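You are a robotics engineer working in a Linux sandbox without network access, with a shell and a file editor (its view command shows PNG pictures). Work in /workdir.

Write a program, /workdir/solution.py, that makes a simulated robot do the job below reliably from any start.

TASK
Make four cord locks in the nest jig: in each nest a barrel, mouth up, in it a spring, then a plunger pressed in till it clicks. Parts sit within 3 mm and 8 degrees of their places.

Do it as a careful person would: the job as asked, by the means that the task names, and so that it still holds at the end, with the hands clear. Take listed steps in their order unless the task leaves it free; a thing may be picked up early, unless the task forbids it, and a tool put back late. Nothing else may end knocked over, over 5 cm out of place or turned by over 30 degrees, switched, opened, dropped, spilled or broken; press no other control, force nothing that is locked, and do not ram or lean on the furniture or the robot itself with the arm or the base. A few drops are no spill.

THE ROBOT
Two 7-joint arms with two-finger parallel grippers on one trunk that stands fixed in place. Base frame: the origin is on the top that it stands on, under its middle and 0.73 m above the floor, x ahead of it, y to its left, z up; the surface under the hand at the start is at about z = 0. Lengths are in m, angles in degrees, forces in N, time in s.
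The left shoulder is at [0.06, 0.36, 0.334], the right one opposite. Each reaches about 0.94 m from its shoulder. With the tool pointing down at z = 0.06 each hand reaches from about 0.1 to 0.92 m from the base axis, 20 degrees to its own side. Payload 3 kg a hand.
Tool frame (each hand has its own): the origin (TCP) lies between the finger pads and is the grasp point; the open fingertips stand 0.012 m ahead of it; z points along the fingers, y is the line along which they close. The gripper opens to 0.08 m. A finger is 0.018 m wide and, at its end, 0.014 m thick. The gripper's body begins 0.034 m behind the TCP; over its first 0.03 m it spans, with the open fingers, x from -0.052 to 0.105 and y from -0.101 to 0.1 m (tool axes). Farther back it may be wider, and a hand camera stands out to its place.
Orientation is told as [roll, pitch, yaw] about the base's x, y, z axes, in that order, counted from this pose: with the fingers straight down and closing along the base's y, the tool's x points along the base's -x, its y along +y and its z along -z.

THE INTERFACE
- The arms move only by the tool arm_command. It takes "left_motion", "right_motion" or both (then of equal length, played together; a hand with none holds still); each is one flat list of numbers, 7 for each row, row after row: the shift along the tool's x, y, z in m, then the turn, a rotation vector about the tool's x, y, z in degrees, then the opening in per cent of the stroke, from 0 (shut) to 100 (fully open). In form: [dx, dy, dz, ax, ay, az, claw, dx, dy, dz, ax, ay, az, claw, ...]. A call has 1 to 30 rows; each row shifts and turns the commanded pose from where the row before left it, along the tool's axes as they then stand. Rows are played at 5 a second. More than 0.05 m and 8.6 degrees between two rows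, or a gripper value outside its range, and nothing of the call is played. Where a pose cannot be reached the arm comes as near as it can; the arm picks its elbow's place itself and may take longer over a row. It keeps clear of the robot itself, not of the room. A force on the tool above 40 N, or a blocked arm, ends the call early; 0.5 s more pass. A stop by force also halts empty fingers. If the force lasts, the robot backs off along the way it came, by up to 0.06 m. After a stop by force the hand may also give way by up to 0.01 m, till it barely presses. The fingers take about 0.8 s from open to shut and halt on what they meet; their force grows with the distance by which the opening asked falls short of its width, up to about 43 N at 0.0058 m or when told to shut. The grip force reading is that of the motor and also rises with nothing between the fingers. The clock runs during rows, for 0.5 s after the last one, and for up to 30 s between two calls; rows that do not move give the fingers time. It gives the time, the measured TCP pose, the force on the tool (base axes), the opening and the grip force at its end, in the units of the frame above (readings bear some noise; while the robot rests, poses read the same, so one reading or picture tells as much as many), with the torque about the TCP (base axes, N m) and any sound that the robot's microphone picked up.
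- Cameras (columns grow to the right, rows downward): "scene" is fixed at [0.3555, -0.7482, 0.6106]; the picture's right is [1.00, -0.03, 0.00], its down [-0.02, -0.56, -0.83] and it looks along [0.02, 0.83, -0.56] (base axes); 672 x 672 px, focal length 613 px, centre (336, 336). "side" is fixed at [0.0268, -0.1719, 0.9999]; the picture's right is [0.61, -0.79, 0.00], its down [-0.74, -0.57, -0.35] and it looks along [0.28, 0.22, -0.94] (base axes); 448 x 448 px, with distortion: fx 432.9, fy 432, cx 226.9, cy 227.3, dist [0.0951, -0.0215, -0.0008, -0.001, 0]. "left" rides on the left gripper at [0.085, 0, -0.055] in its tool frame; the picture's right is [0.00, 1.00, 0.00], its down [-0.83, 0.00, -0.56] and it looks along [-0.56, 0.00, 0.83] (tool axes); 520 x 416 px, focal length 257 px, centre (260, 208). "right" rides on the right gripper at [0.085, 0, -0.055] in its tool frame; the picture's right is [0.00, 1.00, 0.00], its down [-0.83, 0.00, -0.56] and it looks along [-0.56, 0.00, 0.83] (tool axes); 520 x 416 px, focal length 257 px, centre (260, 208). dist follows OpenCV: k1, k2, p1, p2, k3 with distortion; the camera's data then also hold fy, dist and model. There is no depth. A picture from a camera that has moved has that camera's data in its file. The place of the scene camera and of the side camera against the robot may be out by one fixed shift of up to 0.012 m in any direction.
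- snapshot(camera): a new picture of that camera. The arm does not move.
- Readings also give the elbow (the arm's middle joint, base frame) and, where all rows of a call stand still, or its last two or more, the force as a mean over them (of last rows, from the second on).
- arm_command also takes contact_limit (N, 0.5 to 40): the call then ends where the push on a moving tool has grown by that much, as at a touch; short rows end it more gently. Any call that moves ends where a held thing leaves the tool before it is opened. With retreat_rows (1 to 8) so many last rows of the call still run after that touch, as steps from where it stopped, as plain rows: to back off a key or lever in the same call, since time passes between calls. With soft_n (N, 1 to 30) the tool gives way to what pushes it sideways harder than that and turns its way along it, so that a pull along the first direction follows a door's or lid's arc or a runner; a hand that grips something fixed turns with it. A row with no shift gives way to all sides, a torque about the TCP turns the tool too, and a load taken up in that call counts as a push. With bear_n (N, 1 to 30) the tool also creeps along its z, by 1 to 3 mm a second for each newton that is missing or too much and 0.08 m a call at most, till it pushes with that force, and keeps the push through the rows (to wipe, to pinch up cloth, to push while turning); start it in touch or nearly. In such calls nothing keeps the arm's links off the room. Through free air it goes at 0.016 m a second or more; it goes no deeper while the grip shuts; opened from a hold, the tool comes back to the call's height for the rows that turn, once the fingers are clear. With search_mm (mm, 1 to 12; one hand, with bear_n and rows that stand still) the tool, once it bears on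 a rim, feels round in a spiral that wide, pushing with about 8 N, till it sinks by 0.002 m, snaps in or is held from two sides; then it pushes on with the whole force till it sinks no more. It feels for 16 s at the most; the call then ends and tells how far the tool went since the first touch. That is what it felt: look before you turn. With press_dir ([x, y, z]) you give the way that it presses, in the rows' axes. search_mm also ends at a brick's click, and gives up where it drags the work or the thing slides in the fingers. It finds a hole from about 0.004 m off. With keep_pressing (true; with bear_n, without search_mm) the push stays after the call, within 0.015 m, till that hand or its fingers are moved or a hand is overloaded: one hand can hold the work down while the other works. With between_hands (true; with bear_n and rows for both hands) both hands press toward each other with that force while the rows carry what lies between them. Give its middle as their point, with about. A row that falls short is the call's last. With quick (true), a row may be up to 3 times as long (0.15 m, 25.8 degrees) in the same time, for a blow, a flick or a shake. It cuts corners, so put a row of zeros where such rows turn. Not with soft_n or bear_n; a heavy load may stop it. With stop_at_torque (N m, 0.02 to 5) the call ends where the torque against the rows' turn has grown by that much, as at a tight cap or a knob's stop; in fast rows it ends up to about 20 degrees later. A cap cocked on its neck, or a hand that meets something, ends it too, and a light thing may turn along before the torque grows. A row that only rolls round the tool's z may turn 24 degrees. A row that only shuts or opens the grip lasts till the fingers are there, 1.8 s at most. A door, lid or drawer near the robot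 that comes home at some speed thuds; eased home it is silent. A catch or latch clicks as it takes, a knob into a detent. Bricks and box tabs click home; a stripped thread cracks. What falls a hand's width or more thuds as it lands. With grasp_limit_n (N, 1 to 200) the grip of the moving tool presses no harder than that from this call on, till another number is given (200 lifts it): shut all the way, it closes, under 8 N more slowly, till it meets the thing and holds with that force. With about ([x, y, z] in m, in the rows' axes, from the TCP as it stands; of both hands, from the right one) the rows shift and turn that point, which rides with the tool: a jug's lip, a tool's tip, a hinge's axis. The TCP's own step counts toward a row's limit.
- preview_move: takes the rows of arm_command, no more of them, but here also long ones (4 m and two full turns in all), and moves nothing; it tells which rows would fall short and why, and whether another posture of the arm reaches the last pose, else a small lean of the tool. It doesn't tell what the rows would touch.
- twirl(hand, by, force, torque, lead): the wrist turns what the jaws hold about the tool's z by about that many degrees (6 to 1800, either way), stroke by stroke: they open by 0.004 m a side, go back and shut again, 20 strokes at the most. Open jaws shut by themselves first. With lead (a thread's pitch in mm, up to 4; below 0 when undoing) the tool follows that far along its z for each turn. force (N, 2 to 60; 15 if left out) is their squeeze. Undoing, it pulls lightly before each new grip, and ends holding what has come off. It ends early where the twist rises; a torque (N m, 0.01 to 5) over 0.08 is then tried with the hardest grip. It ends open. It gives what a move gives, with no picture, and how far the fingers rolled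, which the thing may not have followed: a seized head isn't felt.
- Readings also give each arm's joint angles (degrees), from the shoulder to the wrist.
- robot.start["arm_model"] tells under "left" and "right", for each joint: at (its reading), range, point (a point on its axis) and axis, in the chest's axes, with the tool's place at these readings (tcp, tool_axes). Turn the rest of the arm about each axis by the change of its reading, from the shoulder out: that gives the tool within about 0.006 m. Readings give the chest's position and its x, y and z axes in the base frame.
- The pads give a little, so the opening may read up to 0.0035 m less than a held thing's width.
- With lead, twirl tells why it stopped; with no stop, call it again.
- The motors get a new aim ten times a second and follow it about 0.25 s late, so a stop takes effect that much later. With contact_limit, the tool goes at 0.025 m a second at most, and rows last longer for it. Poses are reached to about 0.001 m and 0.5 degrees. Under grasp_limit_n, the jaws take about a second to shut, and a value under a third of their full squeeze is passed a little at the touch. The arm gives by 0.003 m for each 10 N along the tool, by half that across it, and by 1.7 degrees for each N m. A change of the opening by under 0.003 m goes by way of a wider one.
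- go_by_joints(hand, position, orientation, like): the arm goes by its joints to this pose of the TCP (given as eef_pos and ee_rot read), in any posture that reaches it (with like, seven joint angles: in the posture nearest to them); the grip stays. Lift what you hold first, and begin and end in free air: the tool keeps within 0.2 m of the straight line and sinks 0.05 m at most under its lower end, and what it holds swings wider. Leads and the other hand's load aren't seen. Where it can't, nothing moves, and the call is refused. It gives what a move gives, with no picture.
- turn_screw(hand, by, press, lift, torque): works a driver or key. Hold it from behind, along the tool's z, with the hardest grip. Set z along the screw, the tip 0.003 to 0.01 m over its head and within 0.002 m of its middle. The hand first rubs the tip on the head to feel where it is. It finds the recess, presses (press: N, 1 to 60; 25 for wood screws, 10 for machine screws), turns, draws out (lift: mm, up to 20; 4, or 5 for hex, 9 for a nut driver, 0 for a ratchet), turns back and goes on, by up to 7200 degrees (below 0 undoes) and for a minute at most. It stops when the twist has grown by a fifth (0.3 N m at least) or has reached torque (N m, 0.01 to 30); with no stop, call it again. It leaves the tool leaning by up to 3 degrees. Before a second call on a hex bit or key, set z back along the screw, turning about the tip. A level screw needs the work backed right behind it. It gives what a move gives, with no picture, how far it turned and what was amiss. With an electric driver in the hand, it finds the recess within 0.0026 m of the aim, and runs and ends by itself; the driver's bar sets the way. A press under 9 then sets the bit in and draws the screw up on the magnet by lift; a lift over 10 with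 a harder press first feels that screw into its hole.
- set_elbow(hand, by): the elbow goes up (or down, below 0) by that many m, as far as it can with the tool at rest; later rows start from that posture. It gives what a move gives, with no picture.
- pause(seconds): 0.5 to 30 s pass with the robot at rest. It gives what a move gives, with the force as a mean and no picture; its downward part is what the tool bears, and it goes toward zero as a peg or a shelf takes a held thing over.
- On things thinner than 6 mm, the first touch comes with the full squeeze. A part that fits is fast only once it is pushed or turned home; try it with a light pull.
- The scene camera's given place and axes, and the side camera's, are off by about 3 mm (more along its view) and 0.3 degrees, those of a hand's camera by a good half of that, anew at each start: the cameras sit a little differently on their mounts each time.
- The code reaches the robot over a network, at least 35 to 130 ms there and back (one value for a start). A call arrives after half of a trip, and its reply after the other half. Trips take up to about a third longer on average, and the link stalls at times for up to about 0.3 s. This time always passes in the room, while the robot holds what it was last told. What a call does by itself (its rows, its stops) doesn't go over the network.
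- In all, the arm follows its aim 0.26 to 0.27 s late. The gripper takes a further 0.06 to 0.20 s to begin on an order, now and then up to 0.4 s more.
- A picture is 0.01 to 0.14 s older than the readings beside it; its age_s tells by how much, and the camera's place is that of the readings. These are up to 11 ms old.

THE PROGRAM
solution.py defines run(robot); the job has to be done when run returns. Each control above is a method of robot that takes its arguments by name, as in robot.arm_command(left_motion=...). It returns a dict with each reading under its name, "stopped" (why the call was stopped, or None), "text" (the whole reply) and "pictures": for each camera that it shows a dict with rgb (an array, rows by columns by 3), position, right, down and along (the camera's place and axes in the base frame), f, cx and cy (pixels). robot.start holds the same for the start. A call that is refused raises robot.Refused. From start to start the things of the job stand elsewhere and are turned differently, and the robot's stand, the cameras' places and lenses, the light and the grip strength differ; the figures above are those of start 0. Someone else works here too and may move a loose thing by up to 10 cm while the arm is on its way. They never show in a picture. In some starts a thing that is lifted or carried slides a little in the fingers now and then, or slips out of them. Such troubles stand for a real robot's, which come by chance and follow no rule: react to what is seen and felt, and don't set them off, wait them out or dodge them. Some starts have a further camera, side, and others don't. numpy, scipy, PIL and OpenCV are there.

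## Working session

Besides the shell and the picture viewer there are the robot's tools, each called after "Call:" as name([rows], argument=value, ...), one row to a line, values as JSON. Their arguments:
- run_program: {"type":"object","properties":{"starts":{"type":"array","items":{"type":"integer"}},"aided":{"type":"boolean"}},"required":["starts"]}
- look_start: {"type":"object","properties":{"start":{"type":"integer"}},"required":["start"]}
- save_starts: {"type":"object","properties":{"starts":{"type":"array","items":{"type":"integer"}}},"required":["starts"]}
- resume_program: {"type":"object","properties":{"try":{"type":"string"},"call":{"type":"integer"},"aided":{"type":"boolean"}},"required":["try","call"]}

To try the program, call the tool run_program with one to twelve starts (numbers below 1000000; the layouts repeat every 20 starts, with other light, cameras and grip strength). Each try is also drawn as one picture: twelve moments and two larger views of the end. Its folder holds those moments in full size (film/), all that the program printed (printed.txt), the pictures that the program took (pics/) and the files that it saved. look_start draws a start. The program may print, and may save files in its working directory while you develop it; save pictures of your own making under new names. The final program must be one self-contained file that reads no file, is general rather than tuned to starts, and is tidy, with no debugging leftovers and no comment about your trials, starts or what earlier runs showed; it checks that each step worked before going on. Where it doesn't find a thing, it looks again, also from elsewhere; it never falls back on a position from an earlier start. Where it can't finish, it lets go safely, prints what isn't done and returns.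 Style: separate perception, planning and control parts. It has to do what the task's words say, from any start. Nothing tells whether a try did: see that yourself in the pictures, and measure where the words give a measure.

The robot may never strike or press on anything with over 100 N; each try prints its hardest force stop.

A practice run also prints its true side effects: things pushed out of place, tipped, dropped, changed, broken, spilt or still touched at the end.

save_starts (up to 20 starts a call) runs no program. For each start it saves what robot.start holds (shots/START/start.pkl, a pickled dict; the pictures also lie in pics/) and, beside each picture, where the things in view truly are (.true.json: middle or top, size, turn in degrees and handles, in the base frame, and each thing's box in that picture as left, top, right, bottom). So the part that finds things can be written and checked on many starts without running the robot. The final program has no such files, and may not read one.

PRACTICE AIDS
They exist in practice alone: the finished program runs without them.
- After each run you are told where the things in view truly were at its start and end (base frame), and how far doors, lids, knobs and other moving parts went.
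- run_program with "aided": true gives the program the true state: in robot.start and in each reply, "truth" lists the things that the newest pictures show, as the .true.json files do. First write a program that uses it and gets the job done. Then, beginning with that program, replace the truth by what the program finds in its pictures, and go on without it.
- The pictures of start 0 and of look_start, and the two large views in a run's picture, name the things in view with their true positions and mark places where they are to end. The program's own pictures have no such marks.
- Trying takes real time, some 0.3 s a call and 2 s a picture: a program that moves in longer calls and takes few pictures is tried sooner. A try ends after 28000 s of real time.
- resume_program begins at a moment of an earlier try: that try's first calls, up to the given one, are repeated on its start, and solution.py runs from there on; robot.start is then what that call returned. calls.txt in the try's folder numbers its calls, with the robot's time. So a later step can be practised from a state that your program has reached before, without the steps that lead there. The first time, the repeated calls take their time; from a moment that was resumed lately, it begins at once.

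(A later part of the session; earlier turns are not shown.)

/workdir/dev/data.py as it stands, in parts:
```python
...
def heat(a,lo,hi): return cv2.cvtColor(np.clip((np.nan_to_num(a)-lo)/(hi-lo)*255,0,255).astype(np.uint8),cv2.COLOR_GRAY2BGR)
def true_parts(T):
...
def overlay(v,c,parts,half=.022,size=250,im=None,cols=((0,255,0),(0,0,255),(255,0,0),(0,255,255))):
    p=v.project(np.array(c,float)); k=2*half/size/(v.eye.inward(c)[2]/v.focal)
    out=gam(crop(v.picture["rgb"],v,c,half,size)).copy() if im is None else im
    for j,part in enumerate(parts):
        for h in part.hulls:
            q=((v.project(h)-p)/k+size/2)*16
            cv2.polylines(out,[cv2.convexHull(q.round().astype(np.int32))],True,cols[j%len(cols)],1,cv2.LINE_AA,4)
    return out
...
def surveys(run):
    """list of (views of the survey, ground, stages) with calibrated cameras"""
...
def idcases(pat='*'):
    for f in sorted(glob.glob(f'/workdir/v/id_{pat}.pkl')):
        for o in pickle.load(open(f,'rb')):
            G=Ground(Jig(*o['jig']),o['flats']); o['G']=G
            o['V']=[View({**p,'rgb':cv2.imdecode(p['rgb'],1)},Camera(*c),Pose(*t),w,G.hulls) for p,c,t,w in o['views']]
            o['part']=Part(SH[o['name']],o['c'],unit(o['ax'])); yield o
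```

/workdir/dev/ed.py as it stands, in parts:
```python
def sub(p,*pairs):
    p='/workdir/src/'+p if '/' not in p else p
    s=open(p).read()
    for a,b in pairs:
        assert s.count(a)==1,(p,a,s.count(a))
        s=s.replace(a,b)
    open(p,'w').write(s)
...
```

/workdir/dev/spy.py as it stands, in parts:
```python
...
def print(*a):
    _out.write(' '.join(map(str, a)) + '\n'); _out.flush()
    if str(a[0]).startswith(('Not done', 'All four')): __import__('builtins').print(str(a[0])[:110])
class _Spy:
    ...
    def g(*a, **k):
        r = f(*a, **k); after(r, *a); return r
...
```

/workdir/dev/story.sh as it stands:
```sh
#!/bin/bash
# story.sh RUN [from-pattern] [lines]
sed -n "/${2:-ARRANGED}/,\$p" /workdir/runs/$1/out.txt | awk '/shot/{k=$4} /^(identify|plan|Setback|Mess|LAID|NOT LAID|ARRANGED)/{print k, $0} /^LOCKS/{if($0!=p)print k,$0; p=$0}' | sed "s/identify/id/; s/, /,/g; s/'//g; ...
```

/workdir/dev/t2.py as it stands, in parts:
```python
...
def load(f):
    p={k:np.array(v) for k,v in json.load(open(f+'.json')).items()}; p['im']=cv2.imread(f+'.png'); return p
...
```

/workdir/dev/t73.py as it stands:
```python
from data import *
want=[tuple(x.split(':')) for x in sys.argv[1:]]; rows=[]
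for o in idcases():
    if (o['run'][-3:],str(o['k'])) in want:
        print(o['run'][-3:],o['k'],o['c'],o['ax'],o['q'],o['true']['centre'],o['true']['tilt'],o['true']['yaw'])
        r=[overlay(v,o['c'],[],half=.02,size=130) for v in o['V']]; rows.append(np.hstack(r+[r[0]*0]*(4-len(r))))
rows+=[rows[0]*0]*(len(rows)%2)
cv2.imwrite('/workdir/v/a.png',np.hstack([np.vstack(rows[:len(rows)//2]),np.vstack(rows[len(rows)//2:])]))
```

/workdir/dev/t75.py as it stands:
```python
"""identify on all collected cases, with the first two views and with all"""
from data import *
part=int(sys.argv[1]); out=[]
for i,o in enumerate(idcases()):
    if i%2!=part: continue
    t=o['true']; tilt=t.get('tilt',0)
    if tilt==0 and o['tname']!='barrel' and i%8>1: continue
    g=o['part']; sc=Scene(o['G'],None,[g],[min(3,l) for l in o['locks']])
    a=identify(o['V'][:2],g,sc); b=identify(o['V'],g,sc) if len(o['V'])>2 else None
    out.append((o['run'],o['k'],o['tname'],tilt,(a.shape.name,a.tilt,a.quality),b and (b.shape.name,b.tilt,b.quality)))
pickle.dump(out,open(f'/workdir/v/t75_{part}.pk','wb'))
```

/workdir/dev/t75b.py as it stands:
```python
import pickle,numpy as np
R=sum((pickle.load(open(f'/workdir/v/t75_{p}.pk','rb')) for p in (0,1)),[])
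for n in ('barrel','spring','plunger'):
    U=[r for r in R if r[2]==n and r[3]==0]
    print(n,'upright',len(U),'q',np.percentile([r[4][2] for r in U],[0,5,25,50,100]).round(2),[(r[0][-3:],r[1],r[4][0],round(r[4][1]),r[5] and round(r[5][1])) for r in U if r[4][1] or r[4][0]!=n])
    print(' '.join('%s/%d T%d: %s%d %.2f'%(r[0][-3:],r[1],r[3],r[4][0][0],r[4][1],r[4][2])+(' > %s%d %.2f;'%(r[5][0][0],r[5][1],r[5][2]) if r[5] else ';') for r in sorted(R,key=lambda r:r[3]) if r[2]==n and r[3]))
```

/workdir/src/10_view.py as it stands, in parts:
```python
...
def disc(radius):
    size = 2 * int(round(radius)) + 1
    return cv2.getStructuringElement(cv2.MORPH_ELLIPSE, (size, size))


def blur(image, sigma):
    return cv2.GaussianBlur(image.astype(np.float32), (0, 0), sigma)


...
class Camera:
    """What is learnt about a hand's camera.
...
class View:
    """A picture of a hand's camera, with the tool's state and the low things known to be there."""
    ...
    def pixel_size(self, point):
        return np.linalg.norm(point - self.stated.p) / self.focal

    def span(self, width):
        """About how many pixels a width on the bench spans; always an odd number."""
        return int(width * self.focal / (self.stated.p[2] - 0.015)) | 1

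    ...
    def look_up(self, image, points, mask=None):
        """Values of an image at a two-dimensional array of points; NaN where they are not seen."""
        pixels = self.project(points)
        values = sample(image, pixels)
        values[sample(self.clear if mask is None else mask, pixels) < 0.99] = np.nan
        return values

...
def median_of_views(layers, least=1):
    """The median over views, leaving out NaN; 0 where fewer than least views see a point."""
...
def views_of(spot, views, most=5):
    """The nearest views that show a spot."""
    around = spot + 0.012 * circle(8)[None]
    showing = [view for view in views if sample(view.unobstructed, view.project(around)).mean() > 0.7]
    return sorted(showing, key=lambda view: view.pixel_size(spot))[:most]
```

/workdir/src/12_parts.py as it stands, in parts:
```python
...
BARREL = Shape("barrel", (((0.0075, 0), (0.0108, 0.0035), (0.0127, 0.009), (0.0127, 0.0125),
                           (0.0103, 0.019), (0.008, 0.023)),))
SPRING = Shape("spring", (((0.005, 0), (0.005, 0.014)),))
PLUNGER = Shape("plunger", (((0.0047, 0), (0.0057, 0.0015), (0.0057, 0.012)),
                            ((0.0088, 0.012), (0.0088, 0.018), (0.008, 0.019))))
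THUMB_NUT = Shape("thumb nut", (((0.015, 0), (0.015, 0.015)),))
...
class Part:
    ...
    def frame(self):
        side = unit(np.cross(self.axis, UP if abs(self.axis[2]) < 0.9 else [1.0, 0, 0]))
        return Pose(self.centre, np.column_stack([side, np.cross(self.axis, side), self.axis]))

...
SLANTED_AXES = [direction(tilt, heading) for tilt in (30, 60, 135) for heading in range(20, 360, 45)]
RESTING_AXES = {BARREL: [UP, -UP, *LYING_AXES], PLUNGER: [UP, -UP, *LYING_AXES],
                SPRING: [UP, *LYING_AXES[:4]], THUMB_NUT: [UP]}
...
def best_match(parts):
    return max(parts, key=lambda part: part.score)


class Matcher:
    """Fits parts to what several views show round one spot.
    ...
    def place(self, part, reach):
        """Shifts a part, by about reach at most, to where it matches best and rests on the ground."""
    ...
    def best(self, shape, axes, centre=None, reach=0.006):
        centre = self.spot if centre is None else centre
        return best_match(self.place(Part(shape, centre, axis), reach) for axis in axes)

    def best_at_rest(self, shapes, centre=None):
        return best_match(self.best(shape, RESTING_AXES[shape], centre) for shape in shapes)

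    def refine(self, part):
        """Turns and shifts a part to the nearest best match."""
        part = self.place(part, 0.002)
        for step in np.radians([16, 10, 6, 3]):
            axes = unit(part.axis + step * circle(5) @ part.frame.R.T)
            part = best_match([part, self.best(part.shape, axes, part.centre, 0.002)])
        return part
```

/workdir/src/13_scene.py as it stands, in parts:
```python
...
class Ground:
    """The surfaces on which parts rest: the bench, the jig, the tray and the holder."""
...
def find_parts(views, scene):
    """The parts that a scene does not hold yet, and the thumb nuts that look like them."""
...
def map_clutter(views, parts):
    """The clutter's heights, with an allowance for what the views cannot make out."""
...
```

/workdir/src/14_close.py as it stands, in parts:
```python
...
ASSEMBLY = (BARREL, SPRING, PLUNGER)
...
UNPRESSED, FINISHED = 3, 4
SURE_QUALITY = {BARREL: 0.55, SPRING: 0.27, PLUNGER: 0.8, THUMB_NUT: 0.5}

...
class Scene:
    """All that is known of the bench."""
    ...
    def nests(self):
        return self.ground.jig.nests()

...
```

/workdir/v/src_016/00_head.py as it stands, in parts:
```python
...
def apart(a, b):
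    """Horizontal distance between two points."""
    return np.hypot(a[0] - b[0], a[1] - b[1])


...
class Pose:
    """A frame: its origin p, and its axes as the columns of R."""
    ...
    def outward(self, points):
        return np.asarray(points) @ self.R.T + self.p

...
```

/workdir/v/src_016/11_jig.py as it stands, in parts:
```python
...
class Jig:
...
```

```bash
cd /workdir/dev && python3 mkid.py 015_start117 013_start117 015_start102 015_start104 2>&1 | tail -4; cat > t76.py <<'E'
from data import *
for o in idcases():
    n=min(apart(o['c'],x) for x in o['G'].jig.nests())
    if n>.02 or (o['true']['tilt'] in (0,180)): continue
    for V in (o['V'][:2],o['V']):
        m=Matcher(V,o['c'],o['G']); c=m.place(o['part'],.012).centre
        s=''
        for sh in (BARREL,PLUNGER):
            r=m.best_at_rest([sh],c); a=m.best(sh,RESTING_AXES[sh]+SLANTED_AXES,c); f=m.refine(a)
            s+=' | %s rest %d %.0f q%.2f any %d %.0f free %d %.0f q%.2f'%(sh.name[0],r.tilt,r.score*1e6,r.quality,a.tilt,a.score*1e6,f.tilt,f.score*1e6,f.quality)
        print(o['run'],o['k'],o['tname'][0],o['true']['tilt'],len(V),s)
E
python3 t76.py; python3 t73.py 137:29 117:29 119:98 109:101
```

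```text
117 29:p25/p30
117 29:p22/p30
102 
104 
013_start117 29 p 30 2  | b rest 0 477 q0.91 any 29 502 free 45 503 q0.86 | p rest 180 396 q1.37 any 29 445 free 22 503 q1.60
013_start117 29 p 30 4  | b rest 0 345 q0.64 any 135 351 free 128 361 q0.66 | p rest 0 348 q1.13 any 29 404 free 25 446 q1.44
015_start117 29 p 30 2  | b rest 0 477 q0.91 any 29 494 free 23 504 q0.87 | p rest 180 380 q1.32 any 29 439 free 22 499 q1.59
015_start117 29 p 30 4  | b rest 0 349 q0.65 any 0 349 free 9 354 q0.66 | p rest 0 346 q1.12 any 29 393 free 24 432 q1.39
016_start137 29 p 30 2  | b rest 0 469 q0.89 any 29 489 free 23 505 q0.87 | p rest 180 381 q1.32 any 29 453 free 22 513 q1.63
016_start137 29 p 30 4  | b rest 0 357 q0.66 any 0 357 free 15 363 q0.68 | p rest 180 351 q1.17 any 29 415 free 24 464 q1.50
017_start104 138 b 62 2  | b rest 180 621 q1.19 any 180 621 free 172 642 q1.22 | p rest 90 372 q1.20 any 29 390 free 27 389 q1.30
017_start104 138 b 62 4  | b rest 180 596 q1.11 any 180 596 free 176 600 q1.13 | p rest 90 359 q1.20 any 59 370 free 77 399 q1.30
017_start109 101 b 117 2  | b rest 180 639 q1.21 any 180 639 free 176 650 q1.23 | p rest 0 364 q1.19 any 135 373 free 141 406 q1.27
017_start109 101 b 117 4  | b rest 180 636 q1.19 any 180 636 free 177 642 q1.19 | p rest 90 338 q1.13 any 135 350 free 153 386 q1.21
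017_start115 137 b 59 2  | b rest 180 679 q1.30 any 59 710 free 59 716 q1.33 | p rest 0 419 q1.39 any 0 419 free 2 418 q1.41
017_start115 137 b 59 4  | b rest 180 655 q1.23 any 59 697 free 59 712 q1.33 | p rest 0 390 q1.27 any 0 390 free 0 385 q1.30
017_start119 98 b 49 2  | b rest 180 697 q1.34 any 29 706 free 18 727 q1.41 | p rest 0 400 q1.33 any 0 400 free 13 395 q1.34
017_start119 98 b 49 4  | b rest 180 683 q1.28 any 180 683 free 173 691 q1.31 | p rest 0 387 q1.26 any 0 387 free 11 381 q1.27
017_start119 171 b 64 2  | b rest 180 572 q1.10 any 180 572 free 173 584 q1.11 | p rest 180 336 q1.17 any 135 363 free 136 364 q1.22
017_start119 171 b 64 4  | b rest 180 615 q1.15 any 180 615 free 172 618 q1.16 | p rest 90 337 q1.13 any 29 339 free 24 350 q1.13
017_start119 217 b 64 2  | b rest 180 583 q1.11 any 180 583 free 172 593 q1.11 | p rest 180 355 q1.22 any 135 400 free 149 434 q1.42
017_start119 217 b 64 4  | b rest 180 598 q1.11 any 180 598 free 174 599 q1.12 | p rest 180 351 q1.17 any 29 355 free 25 360 q1.17
017_start119 264 b 49 2  | b rest 180 556 q1.06 any 135 568 free 133 604 q1.12 | p rest 90 358 q1.22 any 135 373 free 160 404 q1.34
017_start119 264 b 49 4  | b rest 180 615 q1.14 any 180 615 free 173 633 q1.17 | p rest 90 374 q1.25 any 90 374 free 90 380 q1.26
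017_start121 135 b 49 2  | b rest 90 589 q1.07 any 135 626 free 130 702 q1.32 | p rest 90 377 q1.22 any 59 427 free 63 423 q1.45
017_start121 135 b 49 4  | b rest 180 607 q1.14 any 135 638 free 130 711 q1.34 | p rest 90 348 q1.15 any 59 390 free 62 393 q1.29
017_start150 136 b 90 2  | b rest 90 628 q1.16 any 90 628 free 91 629 q1.16 | p rest 0 374 q1.24 any 135 381 free 140 394 q1.30
017_start150 136 b 90 4  | b rest 90 647 q1.20 any 90 647 free 90 649 q1.20 | p rest 90 360 q1.20 any 90 360 free 110 375 q1.23
017_start150 190 b 90 2  | b rest 90 639 q1.18 any 90 639 free 90 640 q1.18 | p rest 0 383 q1.27 any 135 388 free 140 399 q1.29
017_start150 190 b 90 4  | b rest 90 648 q1.21 any 90 648 free 90 649 q1.22 | p rest 0 369 q1.20 any 29 393 free 16 382 q1.27
017_start150 237 b 90 2  | b rest 90 642 q1.18 any 90 642 free 91 646 q1.19 | p rest 0 392 q1.29 any 0 392 free 6 377 q1.28
017_start150 237 b 90 4  | b rest 90 647 q1.21 any 90 647 free 92 650 q1.22 | p rest 0 369 q1.20 any 29 393 free 33 379 q1.28
017_start150 284 b 90 2  | b rest 90 614 q1.14 any 29 616 free 42 629 q1.22 | p rest 180 368 q1.27 any 180 368 free 166 419 q1.32
017_start150 284 b 90 4  | b rest 90 649 q1.20 any 90 649 free 90 650 q1.21 | p rest 0 351 q1.14 any 29 358 free 15 358 q1.18
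117 29 [ 0.3092 -0.0318  0.0186] [0.263 0.281 0.923] 0.91 [0.309, -0.031, 0.019] 30 -60.0
117 29 [ 0.3085 -0.032   0.0186] [0.322 0.276 0.906] 0.86 [0.309, -0.031, 0.019] 30 -60.0
137 29 [ 0.3087 -0.0308  0.0186] [0.307 0.286 0.908] 0.96 [0.309, -0.031, 0.019] 30 -60.0
109 101 [0.2538 0.0227 0.0195] [-0. -0. -1.] 1.09 [0.254, 0.022, 0.021] 117 -19.0
119 98 [0.3045 0.0209 0.0216] [-0.463  0.635  0.618] 1.37 [0.304, 0.022, 0.021] 49 -73.0
```

View /workdir/v/a.png

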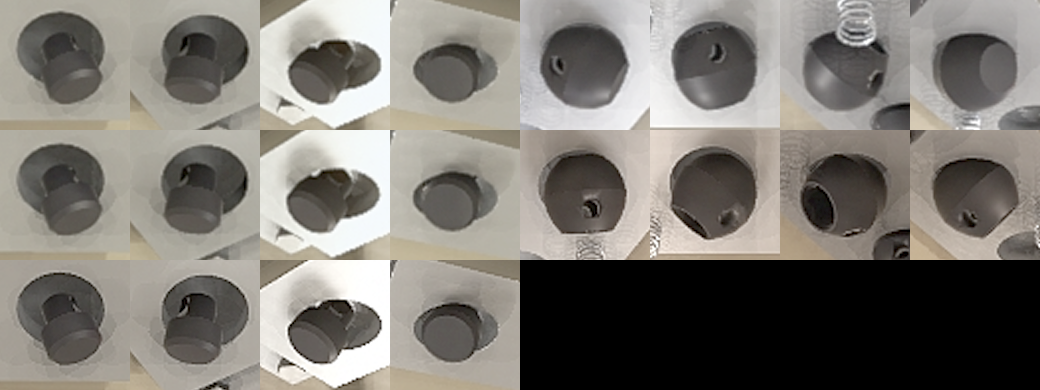

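```bash
cd /workdir && cat > /tmp/e.py <<'E'
import sys; sys.path.insert(0,'/workdir/dev')
from ed import *
sub('12_parts.py',("""        return best_match(self.best(shape, RESTING_AXES[shape], centre) for shape in shapes)
""",'''        """The shape that both explains most of the evidence and is best filled by it."""
        return max((self.best(shape, RESTING_AXES[shape], centre) for shape in shapes),
                   key=lambda part: part.score * abs(part.quality))
'''))
E
python3 /tmp/e.py; cd dev; (python3 t75.py 0 & python3 t75.py 1; wait); python3 t75b.py | awk 'NR!=2'; python3 t75b.py | awk 'NR==2' | tr ';' '\n' | grep -E ' [tp][0-9]'
cat > t77.py <<'E'
"""first survey of each run: finds against the truth"""
from data import *
for run in sys.argv[1:]:
    V,G,st,S=surveys(run)[0]; V=V[:26]
    sc=Scene(G,None,[],[0]*4); sc.clutter=map_clutter(V[:18],[]); F=find_parts(V,sc)
    T=true_parts(sum((s['truth'] for s in S[:26]),[])); s=''
    for sh,c,t in T:
        f=min(F,key=lambda f:apart(f.centre,c))
        if apart(f.centre,c)>.01: s+=' MISS %s %s'%(sh.name,c)
        elif f.shape is not sh: s+=' %s as %s %.2f'%(sh.name,f.shape.name,f.quality)
    for f in F:
        if min(apart(f.centre,c) for _,c,_ in T)>.01 and f.shape is not THUMB_NUT: s+=' false %s %.2f'%(f.shape.name[0],f.quality)
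    print(run,[round(min([f.quality for f in F if f.shape is sh and min(apart(f.centre,c) for _,c,_ in T)<.01]),2) for sh in ASSEMBLY],s,flush=True)
E
A=$(ls ../runs | grep 015_); B=$(ls ../runs | grep 016_); time (python3 t77.py $A > /tmp/a & python3 t77.py $B >/tmp/b; wait); cat /tmp/a /tmp/b | sed 's/np.float..(\([0-9.]*\))/\1/g'
```

```text
barrel upright 59 q [0.99 1.12 2.06 2.21 2.57] [('104', 131, 'barrel', 70, 72), ('109', 163, 'barrel', 93, 99), ('119', 105, 'barrel', 95, 95), ('150', 183, 'barrel', 90, 93), ('115', 130, 'barrel', 69, 94), ('121', 142, 'barrel', 97, 107)]
spring upright 11 q [0.47 0.55 0.69 0.78 0.87] []
131/127 T180: s0 0.79;
plunger upright 9 q [1.53 1.58 1.66 1.72 1.76] []
117/29 T30: p22 1.60 > p25 1.44; 137/29 T30: p22 1.63 > p24 1.50; 117/29 T30: p22 1.59 > p24 1.39; 134/125 T72: p77 1.64 > p74 1.68; 125/138 T72: p73 1.63 > p73 1.61; 127/169 T72: p68 1.64 > p73 1.67; 138/100 T90: p85 1.60 > p85 1.67; 125/131 T180: p180 2.47 > p180 1.95; 134/118 T180: p180 1.87 > p180 1.76;
015_start102 [1.46, 0.51, 1.11] 
015_start104 [1.08, 0.71, 1.41]  thumb nut as barrel 1.08
015_start109 [1.39, 0.56, 1.3] 
015_start117 [1.37, 0.64, 1.24]  false p 0.57
015_start120 [1.51, 0.73, 1.13] 
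015_start121 [1.41, 0.62, 1.55]  false p 0.60
015_start123 [1.56, 0.51, 1.51] 
015_start126 [1.53, 0.69, 1.2] 
015_start128 [1.46, 0.6, 1.3] 
015_start130 [1.53, 0.59, 1.47] 
015_start132 [1.31, 0.74, 0.97] 
015_start133 [1.55, 0.76, 1.4] 
016_start115 [1.56, 0.61, 1.39] 
016_start116 [1.47, 0.58, 1.25]  false p 0.56
016_start119 [1.57, 0.61, 1.3] 
016_start122 [1.47, 0.67, 1.23] 
016_start125 [1.51, 0.55, 1.51] 
016_start127 [1.68, 0.65, 1.27] 
016_start131 [1.4, 0.6, 1.35] 
016_start134 [0.98, 0.51, 1.1]  thumb nut as barrel 0.98
016_start137 [1.45, 0.59, 1.17] 
016_start138 [1.15, 0.55, 0.9] 
016_start143 [1.51, 0.45, 1.5] 
016_start150 [1.51, 0.67, 1.35] 
real	1m44.624s
user	3m24.604s
sys	0m1.334s
```

```bash
cd /workdir && sed -i 's/SURE_QUALITY = {BARREL: 0.55,/SURE_QUALITY = {BARREL: 0.8,/' src/14_close.py && grep -l "slipped out" runs/*/out.txt | while read f; do echo "== $f"; grep -B4 "slipped out" $f | grep -E "left the|Setback|SETBACK" | cut -c1-200; done; cat src/11_jig.py | head -40
```

```text
== runs/013_start118/out.txt
Setback: the plunger slipped out of the fingers.
   . 714 t1137 l J [-6 -1  1  2  0  0 14]  -> [334.8, -39.9, 92.5] [-0.2, -0.3, 123.2] F [0.2, -0.2, -1.4] w 0.0 ['stops so far: 1, the hardest at 40 N', 'stopped (left hand): the held thing left the 
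Setback: the plunger slipped out of the fingers.
== runs/016_start127/out.txt
Setback: the plunger slipped out of the fingers.
== runs/016_start137/out.txt
   . 315 t537 l 5 x [ 0.1 -0.  49.3]  -> [304.6, -33.5, 45.0] [0.1, 0.2, -60.1] F [0.1, 0.0, 1.2] w 0.0 ['stopped in row 5 (left hand): the held thing left the tool; the commanded pose is now the meas
Setback: the barrel slipped out of the fingers.
== runs/017_start104/out.txt
   . 249 t415 l J [-1  0  1  0  0  0  0]  -> [289.8, 301.0, 91.4] [0.4, 51.9, 30.1] F [0.7, -0.3, -0.2] w 0.1 ['heard: thud', 'stopped (left hand): the held thing left the tool; the commanded pose is 
== runs/017_start121/out.txt
   . 495 t820 l J [-1 -3  0  5  3 -7  4]  -> [489.0, 395.6, 90.4] [0.1, -26.6, -158.5] F [0.3, -0.5, 0.1] w 0.0 ['stopped (left hand): the held thing left the tool; the commanded pose is now the measu
Setback: the barrel slipped out of the fingers.
== runs/017_start150/out.txt


# ---- The jig, and the cameras' mounting errors ----------------------------------------

JIG_TOP, JIG_FLANGE_TOP, NEST_FLOOR = 0.017, 0.011, 0.008
JIG_HALF_WIDTH, JIG_HALF_LENGTH, JIG_FLANGE_END = 0.029, 0.0925, 0.117
NEST_RADIUS = 0.0133
NEST_OFFSETS = 0.045 * (np.arange(4) - 1.5)


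@dataclass(frozen=True)
class Jig:
    x: float
    y: float
    yaw: float

    @property
    def frame(self):
        turn = Rotation.from_euler("z", self.yaw, degrees=True).as_matrix()
        return Pose(np.array([self.x, self.y, 0.0]), turn)

    def nests(self, z=JIG_TOP):
        return self.frame.outward([[0, offset, z] for offset in NEST_OFFSETS])

    def hulls(self):
        sides = (-JIG_HALF_WIDTH, JIG_HALF_WIDTH)
        return [self.frame.outward(box_corners(sides, (-end, end), (0, top)))
                for end, top in ((JIG_FLANGE_END, JIG_FLANGE_TOP), (JIG_HALF_LENGTH, JIG_TOP))]


def find_jig(views):
    """The grey block with four pits in a row, to within a few mm; None if there is none."""
    cell = 0.003
    grid = bench_grid(JIG_TOP, cell)
    steel = median_of_views([v.look_up(np.clip(v.hue[..., 0] / 0.15, 0, 1), grid) for v in views], 2)
    light = median_of_views([v.look_up(np.log(v.grey + 4), grid) for v in views])
    pits = np.clip(cv2.morphologyEx(light, cv2.MORPH_CLOSE, disc(0.018 / cell)) - light, 0, 0.3) / 0.3
    reach = np.arange(-42, 43) * cell
    around = np.stack(np.broadcast_arrays(reach[:, None], reach, 0), -1)
```

```bash
cd /workdir && cat dev/t70.py dev/ctx.sh; dev/story.sh 017_start150 LAID 24; grep -n -B6 -A2 "slipped out" runs/017_start150/out.txt | cut -c1-220
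```

```text
from data import *
for run in sys.argv[1:]:
    S,V,eps=episodes(run); L=open(f'/workdir/runs/{run}/out.txt').read().split('\n'); k=0
    for l in L:
        if m:=re.match(r'   \. \d+ shot (\d+)',l): k=int(m[1])
        if l.startswith('sag'): sg=l
        if 'did not close' in l:
            c=V[k].tool.p; near=lambda ks:sorted({(round(apart(t[1],c)*1e3),t[2].get('tilt')) for j in ks for t in true_parts(S[j]['truth']) if t[0] is BARREL})[:2]
            print(run[-3:],k,'not close: before',near([k]),'after',near(range(k+1,k+19)))
        if 'has slid' in l or 'not go in' in l:
            e=[e for e in eps if k in e['shots']][0]; p=e['held'].carried_by(V[k].tool); T=true_parts(S[k]['truth'])
            me=min((t for t in T if t[0] is p.shape),key=lambda t:np.linalg.norm(t[1]-p.centre)); b=min((t for t in T if t[0] is BARREL and t is not me),key=lambda t:apart(t[1],p.centre),default=me)
            print(run[-3:],k,l[13:],sg,'true(tool axes)',((me[1]-p.centre)@V[k].tool.R*1e3).round(1),'tilt',me[2].get('tilt'),'vs barrel',((me[1]-b[1])[:2]*1e3).round(1),'lean',V[k].tool.roll_pitch_yaw().round()[1])
#!/bin/bash
# ctx.sh run pattern nth before after
f=/workdir/runs/$1/out.txt; n=$(grep -n "$2" $f | sed -n ${3:-1}p | cut -d: -f1); sed -n "$((n-${4:-8})),$((n+${5:-0}))p" $f | sed "s/{'contact_limit': \([0-9]*\)}/T\1/; s/{'grasp_limit_n': \([0-9]*\)}/G\1/; s/, / /g; s/  */ /g" | cut -c1-${6:-170}
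 LAID plunger 12 [ 0.305 -.067  0.027 ]
88 id 2 barrel [.353,.318,.011] [.0,.0,1.0] tilt 0 q 2.22
91 LAID barrel 85 [.305 0.022 0.009 ]
93 id 2 spring [.433,-.165,.007] [.0,.0,1.0] tilt 0 q 0.78
96 LAID spring 0 [.288 0.044 0.017 ]
98 id 2 spring [.082,-.178,.007] [.0,.0,1.0] tilt 0 q 0.50
101 LAID spring 78 [.14  0.174 0.   ]
103 id 2 barrel [.380,.270,.011] [.0,.0,1.0] tilt 0 q 1.78
106 LAID barrel 85 [.192 0.076 0.   ]
106 ARRANGED at call 346
132 LOCKS [0,2,0,0]
134 id 2 barrel [.306,.023,.020] [.726,.681,.099] tilt 84 q 1.13
136 id 4 barrel [.306,.022,.020] [.698,.713,.068] tilt 86 q 1.19
136 plan (left,lean,-6,-.003,put,[.0,-6.0,-150.0],[.144,-.178,.0],None,5.4)
137  the hand touched something on its way.
181 id 2 barrel [.306,-.067,.021] [-.0,-.0,-1.0] tilt 180 q 0.95
183 id 4 barrel [.305,-.067,.020] [-.0,-.0,-1.0] tilt 180 q 0.96
183 plan (left,lean,54,-.007,put,[.0,-30.0,-105.0],[.306,.356,.0],None,9.1)
188 id 2 barrel [.306,.023,.020] [.726,.681,.099] tilt 84 q 1.14
190 id 4 barrel [.306,.023,.020] [.726,.681,.099] tilt 84 q 1.22
190 plan (left,lean,3,.0,put,[.0,3.0,135.0],[.414,.42,.0],None,3.1)
191  the hand touched something on its way.
235 id 2 barrel [.306,.022,.020] [.718,.688,.102] tilt 84 q 1.17
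237 id 4 barrel [.306,.022,.020] [.718,.688,.102] tilt 84 q 1.24
265-   . 170 t257 r 1 x [0.5 0.1 0.8]  -> [233.1, 3.5, 22.7] [-0.2, 0.1, 14.8] F [0.2, 0.2, -0.1] w 25.4 
266-   . 171 t258 r 1 x [0. 0. 0.] {'grasp_limit_n': 30} -> [233.2, 3.4, 22.7] [-0.2, 0.1, 14.8] F [-0.2, -0.2, 0.4] w 16.5 
267-HELD plunger [-0.00016, -0.0, 0.01322] [0.0017, -0.0035, -1.0]
268-   . 172 t260 r 6 x [ -0.6   0.5 -69.3]  -> [233.6, 3.7, 92.4] [-0.2, 0.1, 14.8] F [-0.1, 0.2, 0.0] w 8.8 
269-RELEASE
270-   . 173 t261 r 1 x [0. 0. 0.]  -> [233.6, 3.7, 92.3] [0.1, -0.2, 14.8] F [-0.5, -0.1, 0.0] w 16.8 
271:Mess setback the plunger slipped out of the fingers
272-   . 174 t264 r J [ 1  0 -1  0  0  0  0]  -> [419.6, -520.4, 360.1] [0.0, -0.1, 0.0] F [0.0, -0.4, 0.3] w 16.8 
273-   . 175 t265 r 1 x [0. 0. 0.]  -> [419.6, -520.3, 360.1] [0.0, 0.0, 0.0] F [0.0, -0.2, -0.6] w 40.1 
```

```bash
cd /workdir/dev && cat > mksp.py <<'E'
"""surveys of run 017 -> light pickles"""
from data import *
for run in sys.argv[1:]:
    SV=surveys(run); seen=set()
    for i,(V,G,st,S) in enumerate(SV):
        if len(V)<26: continue
        T=true_parts(sum((s['truth'] for s in S[:26]),[]))
        sp=[(tuple(t['centre']),t['name'][-5:],t.get('tilt')) for sh,c,t in T if sh is SPRING]
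        odd=[s for s in sp if s[2] or min(apart(s[0],n) for n in G.jig.nests())<.06]
        if odd and tuple(odd) not in seen: 
            print(run[-3:],i,st,odd); seen.add(tuple(odd))
            pickle.dump(dict(jig=(G.jig.x,G.jig.y,G.jig.yaw),flats=G.flats,st=st,truth=[s['truth'] for s in S[:26]],views=[({**v.picture,'rgb':cv2.imencode('.png',v.picture['rgb'])[1]},(v.camera.error,v.camera.bench_hue,v.camera.bench_grey),(v.reading.p,v.reading.R),v.opening) for v in V[:26]]),open(f'/workdir/v/sv_{run[-3:]}_{i}.pk','wb'))
E
python3 mksp.py 017_start104 017_start109 017_start115;  python3 mksp.py 017_start119 017_start121 017_start150
cat >> data.py <<'E'
def sv(name):
    o=pickle.load(open(f'/workdir/v/sv_{name}.pk','rb')); G=Ground(Jig(*o['jig']),o['flats'])
    V=[View({**p,'rgb':cv2.imdecode(p['rgb'],1)},Camera(*c),Pose(*t),w,G.hulls) for p,c,t,w in o['views']]
    return V,G,o['st'],sum(o['truth'],[])
E
```

```text
104 1 [3, 2, 0, 0] [((0.254, -0.116, 0.014), 'pring', 0), ((0.255, -0.072, 0.014), 'pring', 0)]
104 3 [1, 2, 0, 0] [((0.435, 0.24, 0.012), 'pring', 101), ((0.255, -0.072, 0.014), 'pring', 0)]
104 4 [3, 3, 3, 0] [((0.254, -0.117, 0.014), 'pring', 0), ((0.435, 0.24, 0.012), 'pring', 101), ((0.256, -0.026, 0.014), 'pring', 0), ((0.255, -0.072, 0.014), 'pring', 0)]
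109 1 [0, 2, 0, 0] [((0.256, -0.024, 0.014), 'pring', 0), ((0.256, -0.068, 0.021), 'coils', None), ((0.271, 0.045, 0.027), 'coils', None)]
109 4 [0, 2, 0, 0] [((0.271, 0.045, 0.02), 'pring', 0), ((0.256, -0.024, 0.014), 'pring', 0)]
109 17 [1, 2, 0, 0] [((0.256, -0.024, 0.014), 'pring', 0), ((0.271, 0.045, 0.027), 'coils', None)]
115 1 [3, 2, 0, 0] [((0.32, 0.039, 0.022), 'pring', 90), ((0.306, -0.067, 0.021), 'coils', None), ((0.323, 0.045, 0.022), 'coils', None), ((0.304, -0.022, 0.014), 'pring', 0)]
115 2 [0, 2, 0, 0] [((0.32, 0.039, 0.022), 'pring', 90), ((0.304, -0.022, 0.014), 'pring', 0), ((0.306, -0.067, 0.021), 'coils', None), ((0.323, 0.045, 0.022), 'coils', None)]
115 3 [0, 2, 0, 0] [((0.32, 0.039, 0.022), 'pring', 90), ((0.304, -0.022, 0.014), 'pring', 0), ((0.323, 0.045, 0.022), 'coils', None)]
115 15 [1, 2, 0, 0] [((0.32, 0.039, 0.022), 'pring', 90), ((0.304, -0.022, 0.014), 'pring', 0), ((0.323, 0.045, 0.022), 'coils', None), ((0.437, 0.307, 0.01), 'pring', 180)]
115 18 [1, 2, 0, 0] [((0.32, 0.039, 0.022), 'pring', 90), ((0.323, 0.045, 0.022), 'coils', None), ((0.437, 0.307, 0.01), 'pring', 180), ((0.304, -0.022, 0.014), 'pring', 0)]
119 1 [0, 0, 0, 0] [((0.289, 0.044, 0.027), 'coils', None), ((0.309, -0.021, 0.035), 'pring', 119), ((0.303, -0.022, 0.032), 'coils', None)]
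119 2 [1, 0, 0, 0] [((0.289, 0.044, 0.027), 'coils', None)]
119 3 [1, 0, 0, 0] [((0.289, 0.044, 0.02), 'pring', 0), ((0.307, -0.023, 0.02), 'pring', 117)]
119 5 [1, 0, 0, 0] [((0.289, 0.044, 0.02), 'pring', 0), ((0.308, -0.023, 0.021), 'pring', 131)]
119 7 [1, 2, 0, 0] [((0.307, -0.022, 0.021), 'pring', 180), ((0.289, 0.044, 0.02), 'pring', 0), ((0.307, -0.022, 0.014), 'coils', None)]
119 9 [1, 2, 0, 0] [((0.289, 0.044, 0.027), 'coils', None), ((0.307, -0.022, 0.021), 'pring', 180), ((0.307, -0.022, 0.014), 'coils', None)]
121 2 [0, 2, 0, 0] [((0.304, -0.166, 0.014), 'pring', 0), ((0.306, -0.123, 0.021), 'coils', None), ((0.288, -0.056, 0.027), 'coils', None)]
121 3 [0, 2, 0, 0] [((0.302, 0.267, 0.012), 'pring', 101), ((0.306, -0.123, 0.021), 'coils', None), ((0.288, -0.056, 0.027), 'coils', None)]
121 6 [3, 3, 1, 0] [((0.302, 0.267, 0.012), 'pring', 101), ((0.288, -0.056, 0.02), 'pring', 0), ((0.306, -0.168, 0.014), 'pring', 0), ((0.306, -0.123, 0.02), 'coils', None)]
121 7 [3, 3, 1, 0] [((0.302, 0.267, 0.012), 'pring', 101), ((0.306, -0.168, 0.014), 'pring', 0), ((0.306, -0.123, 0.02), 'coils', None), ((0.288, -0.056, 0.027), 'coils', None)]
150 1 [2, 2, 0, 0] [((0.305, -0.069, 0.014), 'pring', 0), ((0.306, -0.021, 0.021), 'coils', None)]
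150 2 [0, 2, 0, 0] [((0.134, 0.176, 0.005), 'pring', 91), ((0.289, 0.044, 0.02), 'pring', 0), ((0.305, -0.068, 0.014), 'pring', 0), ((0.306, -0.021, 0.021), 'coils', None)]
150 3 [0, 2, 0, 0] [((0.289, 0.044, 0.02), 'pring', 0), ((0.305, -0.068, 0.014), 'pring', 0), ((0.306, -0.021, 0.021), 'coils', None), ((0.134, 0.176, 0.005), 'pring', 91)]
150 5 [0, 2, 0, 0] [((0.289, 0.044, 0.02), 'pring', 0), ((0.306, -0.021, 0.014), 'pring', 0), ((0.308, 0.352, 0.012), 'pring', 99), ((0.134, 0.176, 0.005), 'pring', 91)]
150 7 [0, 2, 0, 0] [((0.134, 0.176, 0.005), 'pring', 91), ((0.289, 0.044, 0.02), 'pring', 0), ((0.308, 0.352, 0.012), 'pring', 99), ((0.306, -0.021, 0.021), 'coils', None)]
150 9 [1, 3, 1, 0] [((0.29, 0.046, 0.02), 'pring', 0), ((0.308, 0.352, 0.012), 'pring', 99), ((0.305, -0.021, 0.02), 'coils', None)]
```

```bash
cd /workdir/dev && cat > t78.py <<'E'
from data import *
rows=[]
for name,c in (('109_1',(.271,.045,.024)),('115_1',(.3215,.042,.022)),('119_1',(.289,.044,.024)),('119_1',(.306,-.0215,.033)),('119_3',(.307,-.022,.025)),('150_2',(.134,.176,.005))):
    V,G,st,T=sv(name); c=np.array(c)
    W=views_of(c,V,26); W=W[:8:2]+W[8:14:2]
    r=[overlay(v,c,[],half=.025,size=140) for v in W]; rows.append(np.hstack(r+[r[0]*0]*(7-len(r))))
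    print(name,[round(v.pixel_size(c)*1e3,2) for v in W])
cv2.imwrite('/workdir/v/a.png',np.vstack(rows))
E
python3 t78.py | sed 's/np.float..(\([0-9.]*\))/\1/g'
```

```text
109_1 [0.58, 0.61, 0.64, 0.65, 1.17, 1.27, 1.55]
115_1 [0.59, 0.61, 0.65, 0.65, 1.22, 1.33, 1.51]
119_1 [0.58, 0.61, 0.64, 0.66, 1.18, 1.28, 1.54]
119_1 [0.55, 0.57, 0.57, 0.59, 1.15, 1.31, 1.49]
119_3 [0.58, 0.6, 0.6, 0.61, 1.19, 1.34, 1.52]
150_2 [1.25, 1.42, 1.75, 2.47]
```

View /workdir/v/a.png

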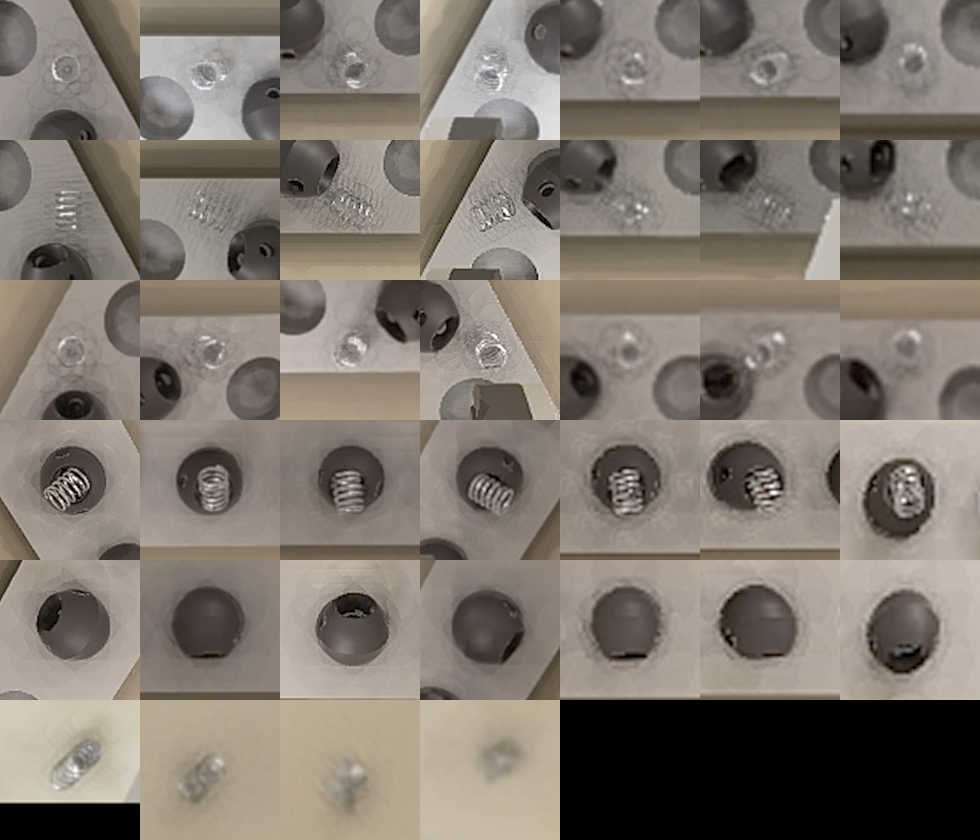

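```bash
cd /workdir/dev && cat > t79.py <<'E'
from data import *
def glints(v):
    light=np.log(v.grey+30); k=disc(2)
    a=light-cv2.morphologyEx(light,cv2.MORPH_OPEN,k); b=cv2.morphologyEx(light,cv2.MORPH_CLOSE,k)-light
    med=cv2.medianBlur(np.uint8(v.grey),max(v.span(.012),5))
    c=np.minimum(a,np.maximum(light-np.log(med+30.),0))
    return [blur(x,v.span(.012)/10) for x in (a,c)]
rows=[]
for name,c in (('109_1',(.271,.045,.024)),('115_1',(.3215,.042,.022)),('119_1',(.289,.044,.024))):
    V,G,st,T=sv(name); c=np.array(c); m=G.jig.nests().mean(0)
    xs,ys=np.meshgrid(np.arange(-.04,.04,.0005),np.arange(-.125,.125,.0005),indexing='ij')
    grid=G.jig.frame.outward(np.dstack([xs,ys,xs*0+.025])).astype(np.float32)
    gl=[glints(v) for v in V[18:]]
    rows.append(np.hstack([heat(median_of_views([v.look_up(g[j],grid) for v,g in zip(V[18:],gl)],2),0,.1) for j in (0,1)]))
    rows.append(np.hstack([heat(V[19].look_up(gl[1][j],grid),0,.1) for j in (0,1)]))
cv2.imwrite('/workdir/v/a.png',np.vstack(rows))
E
python3 t79.py
```

```text
(no output)
```

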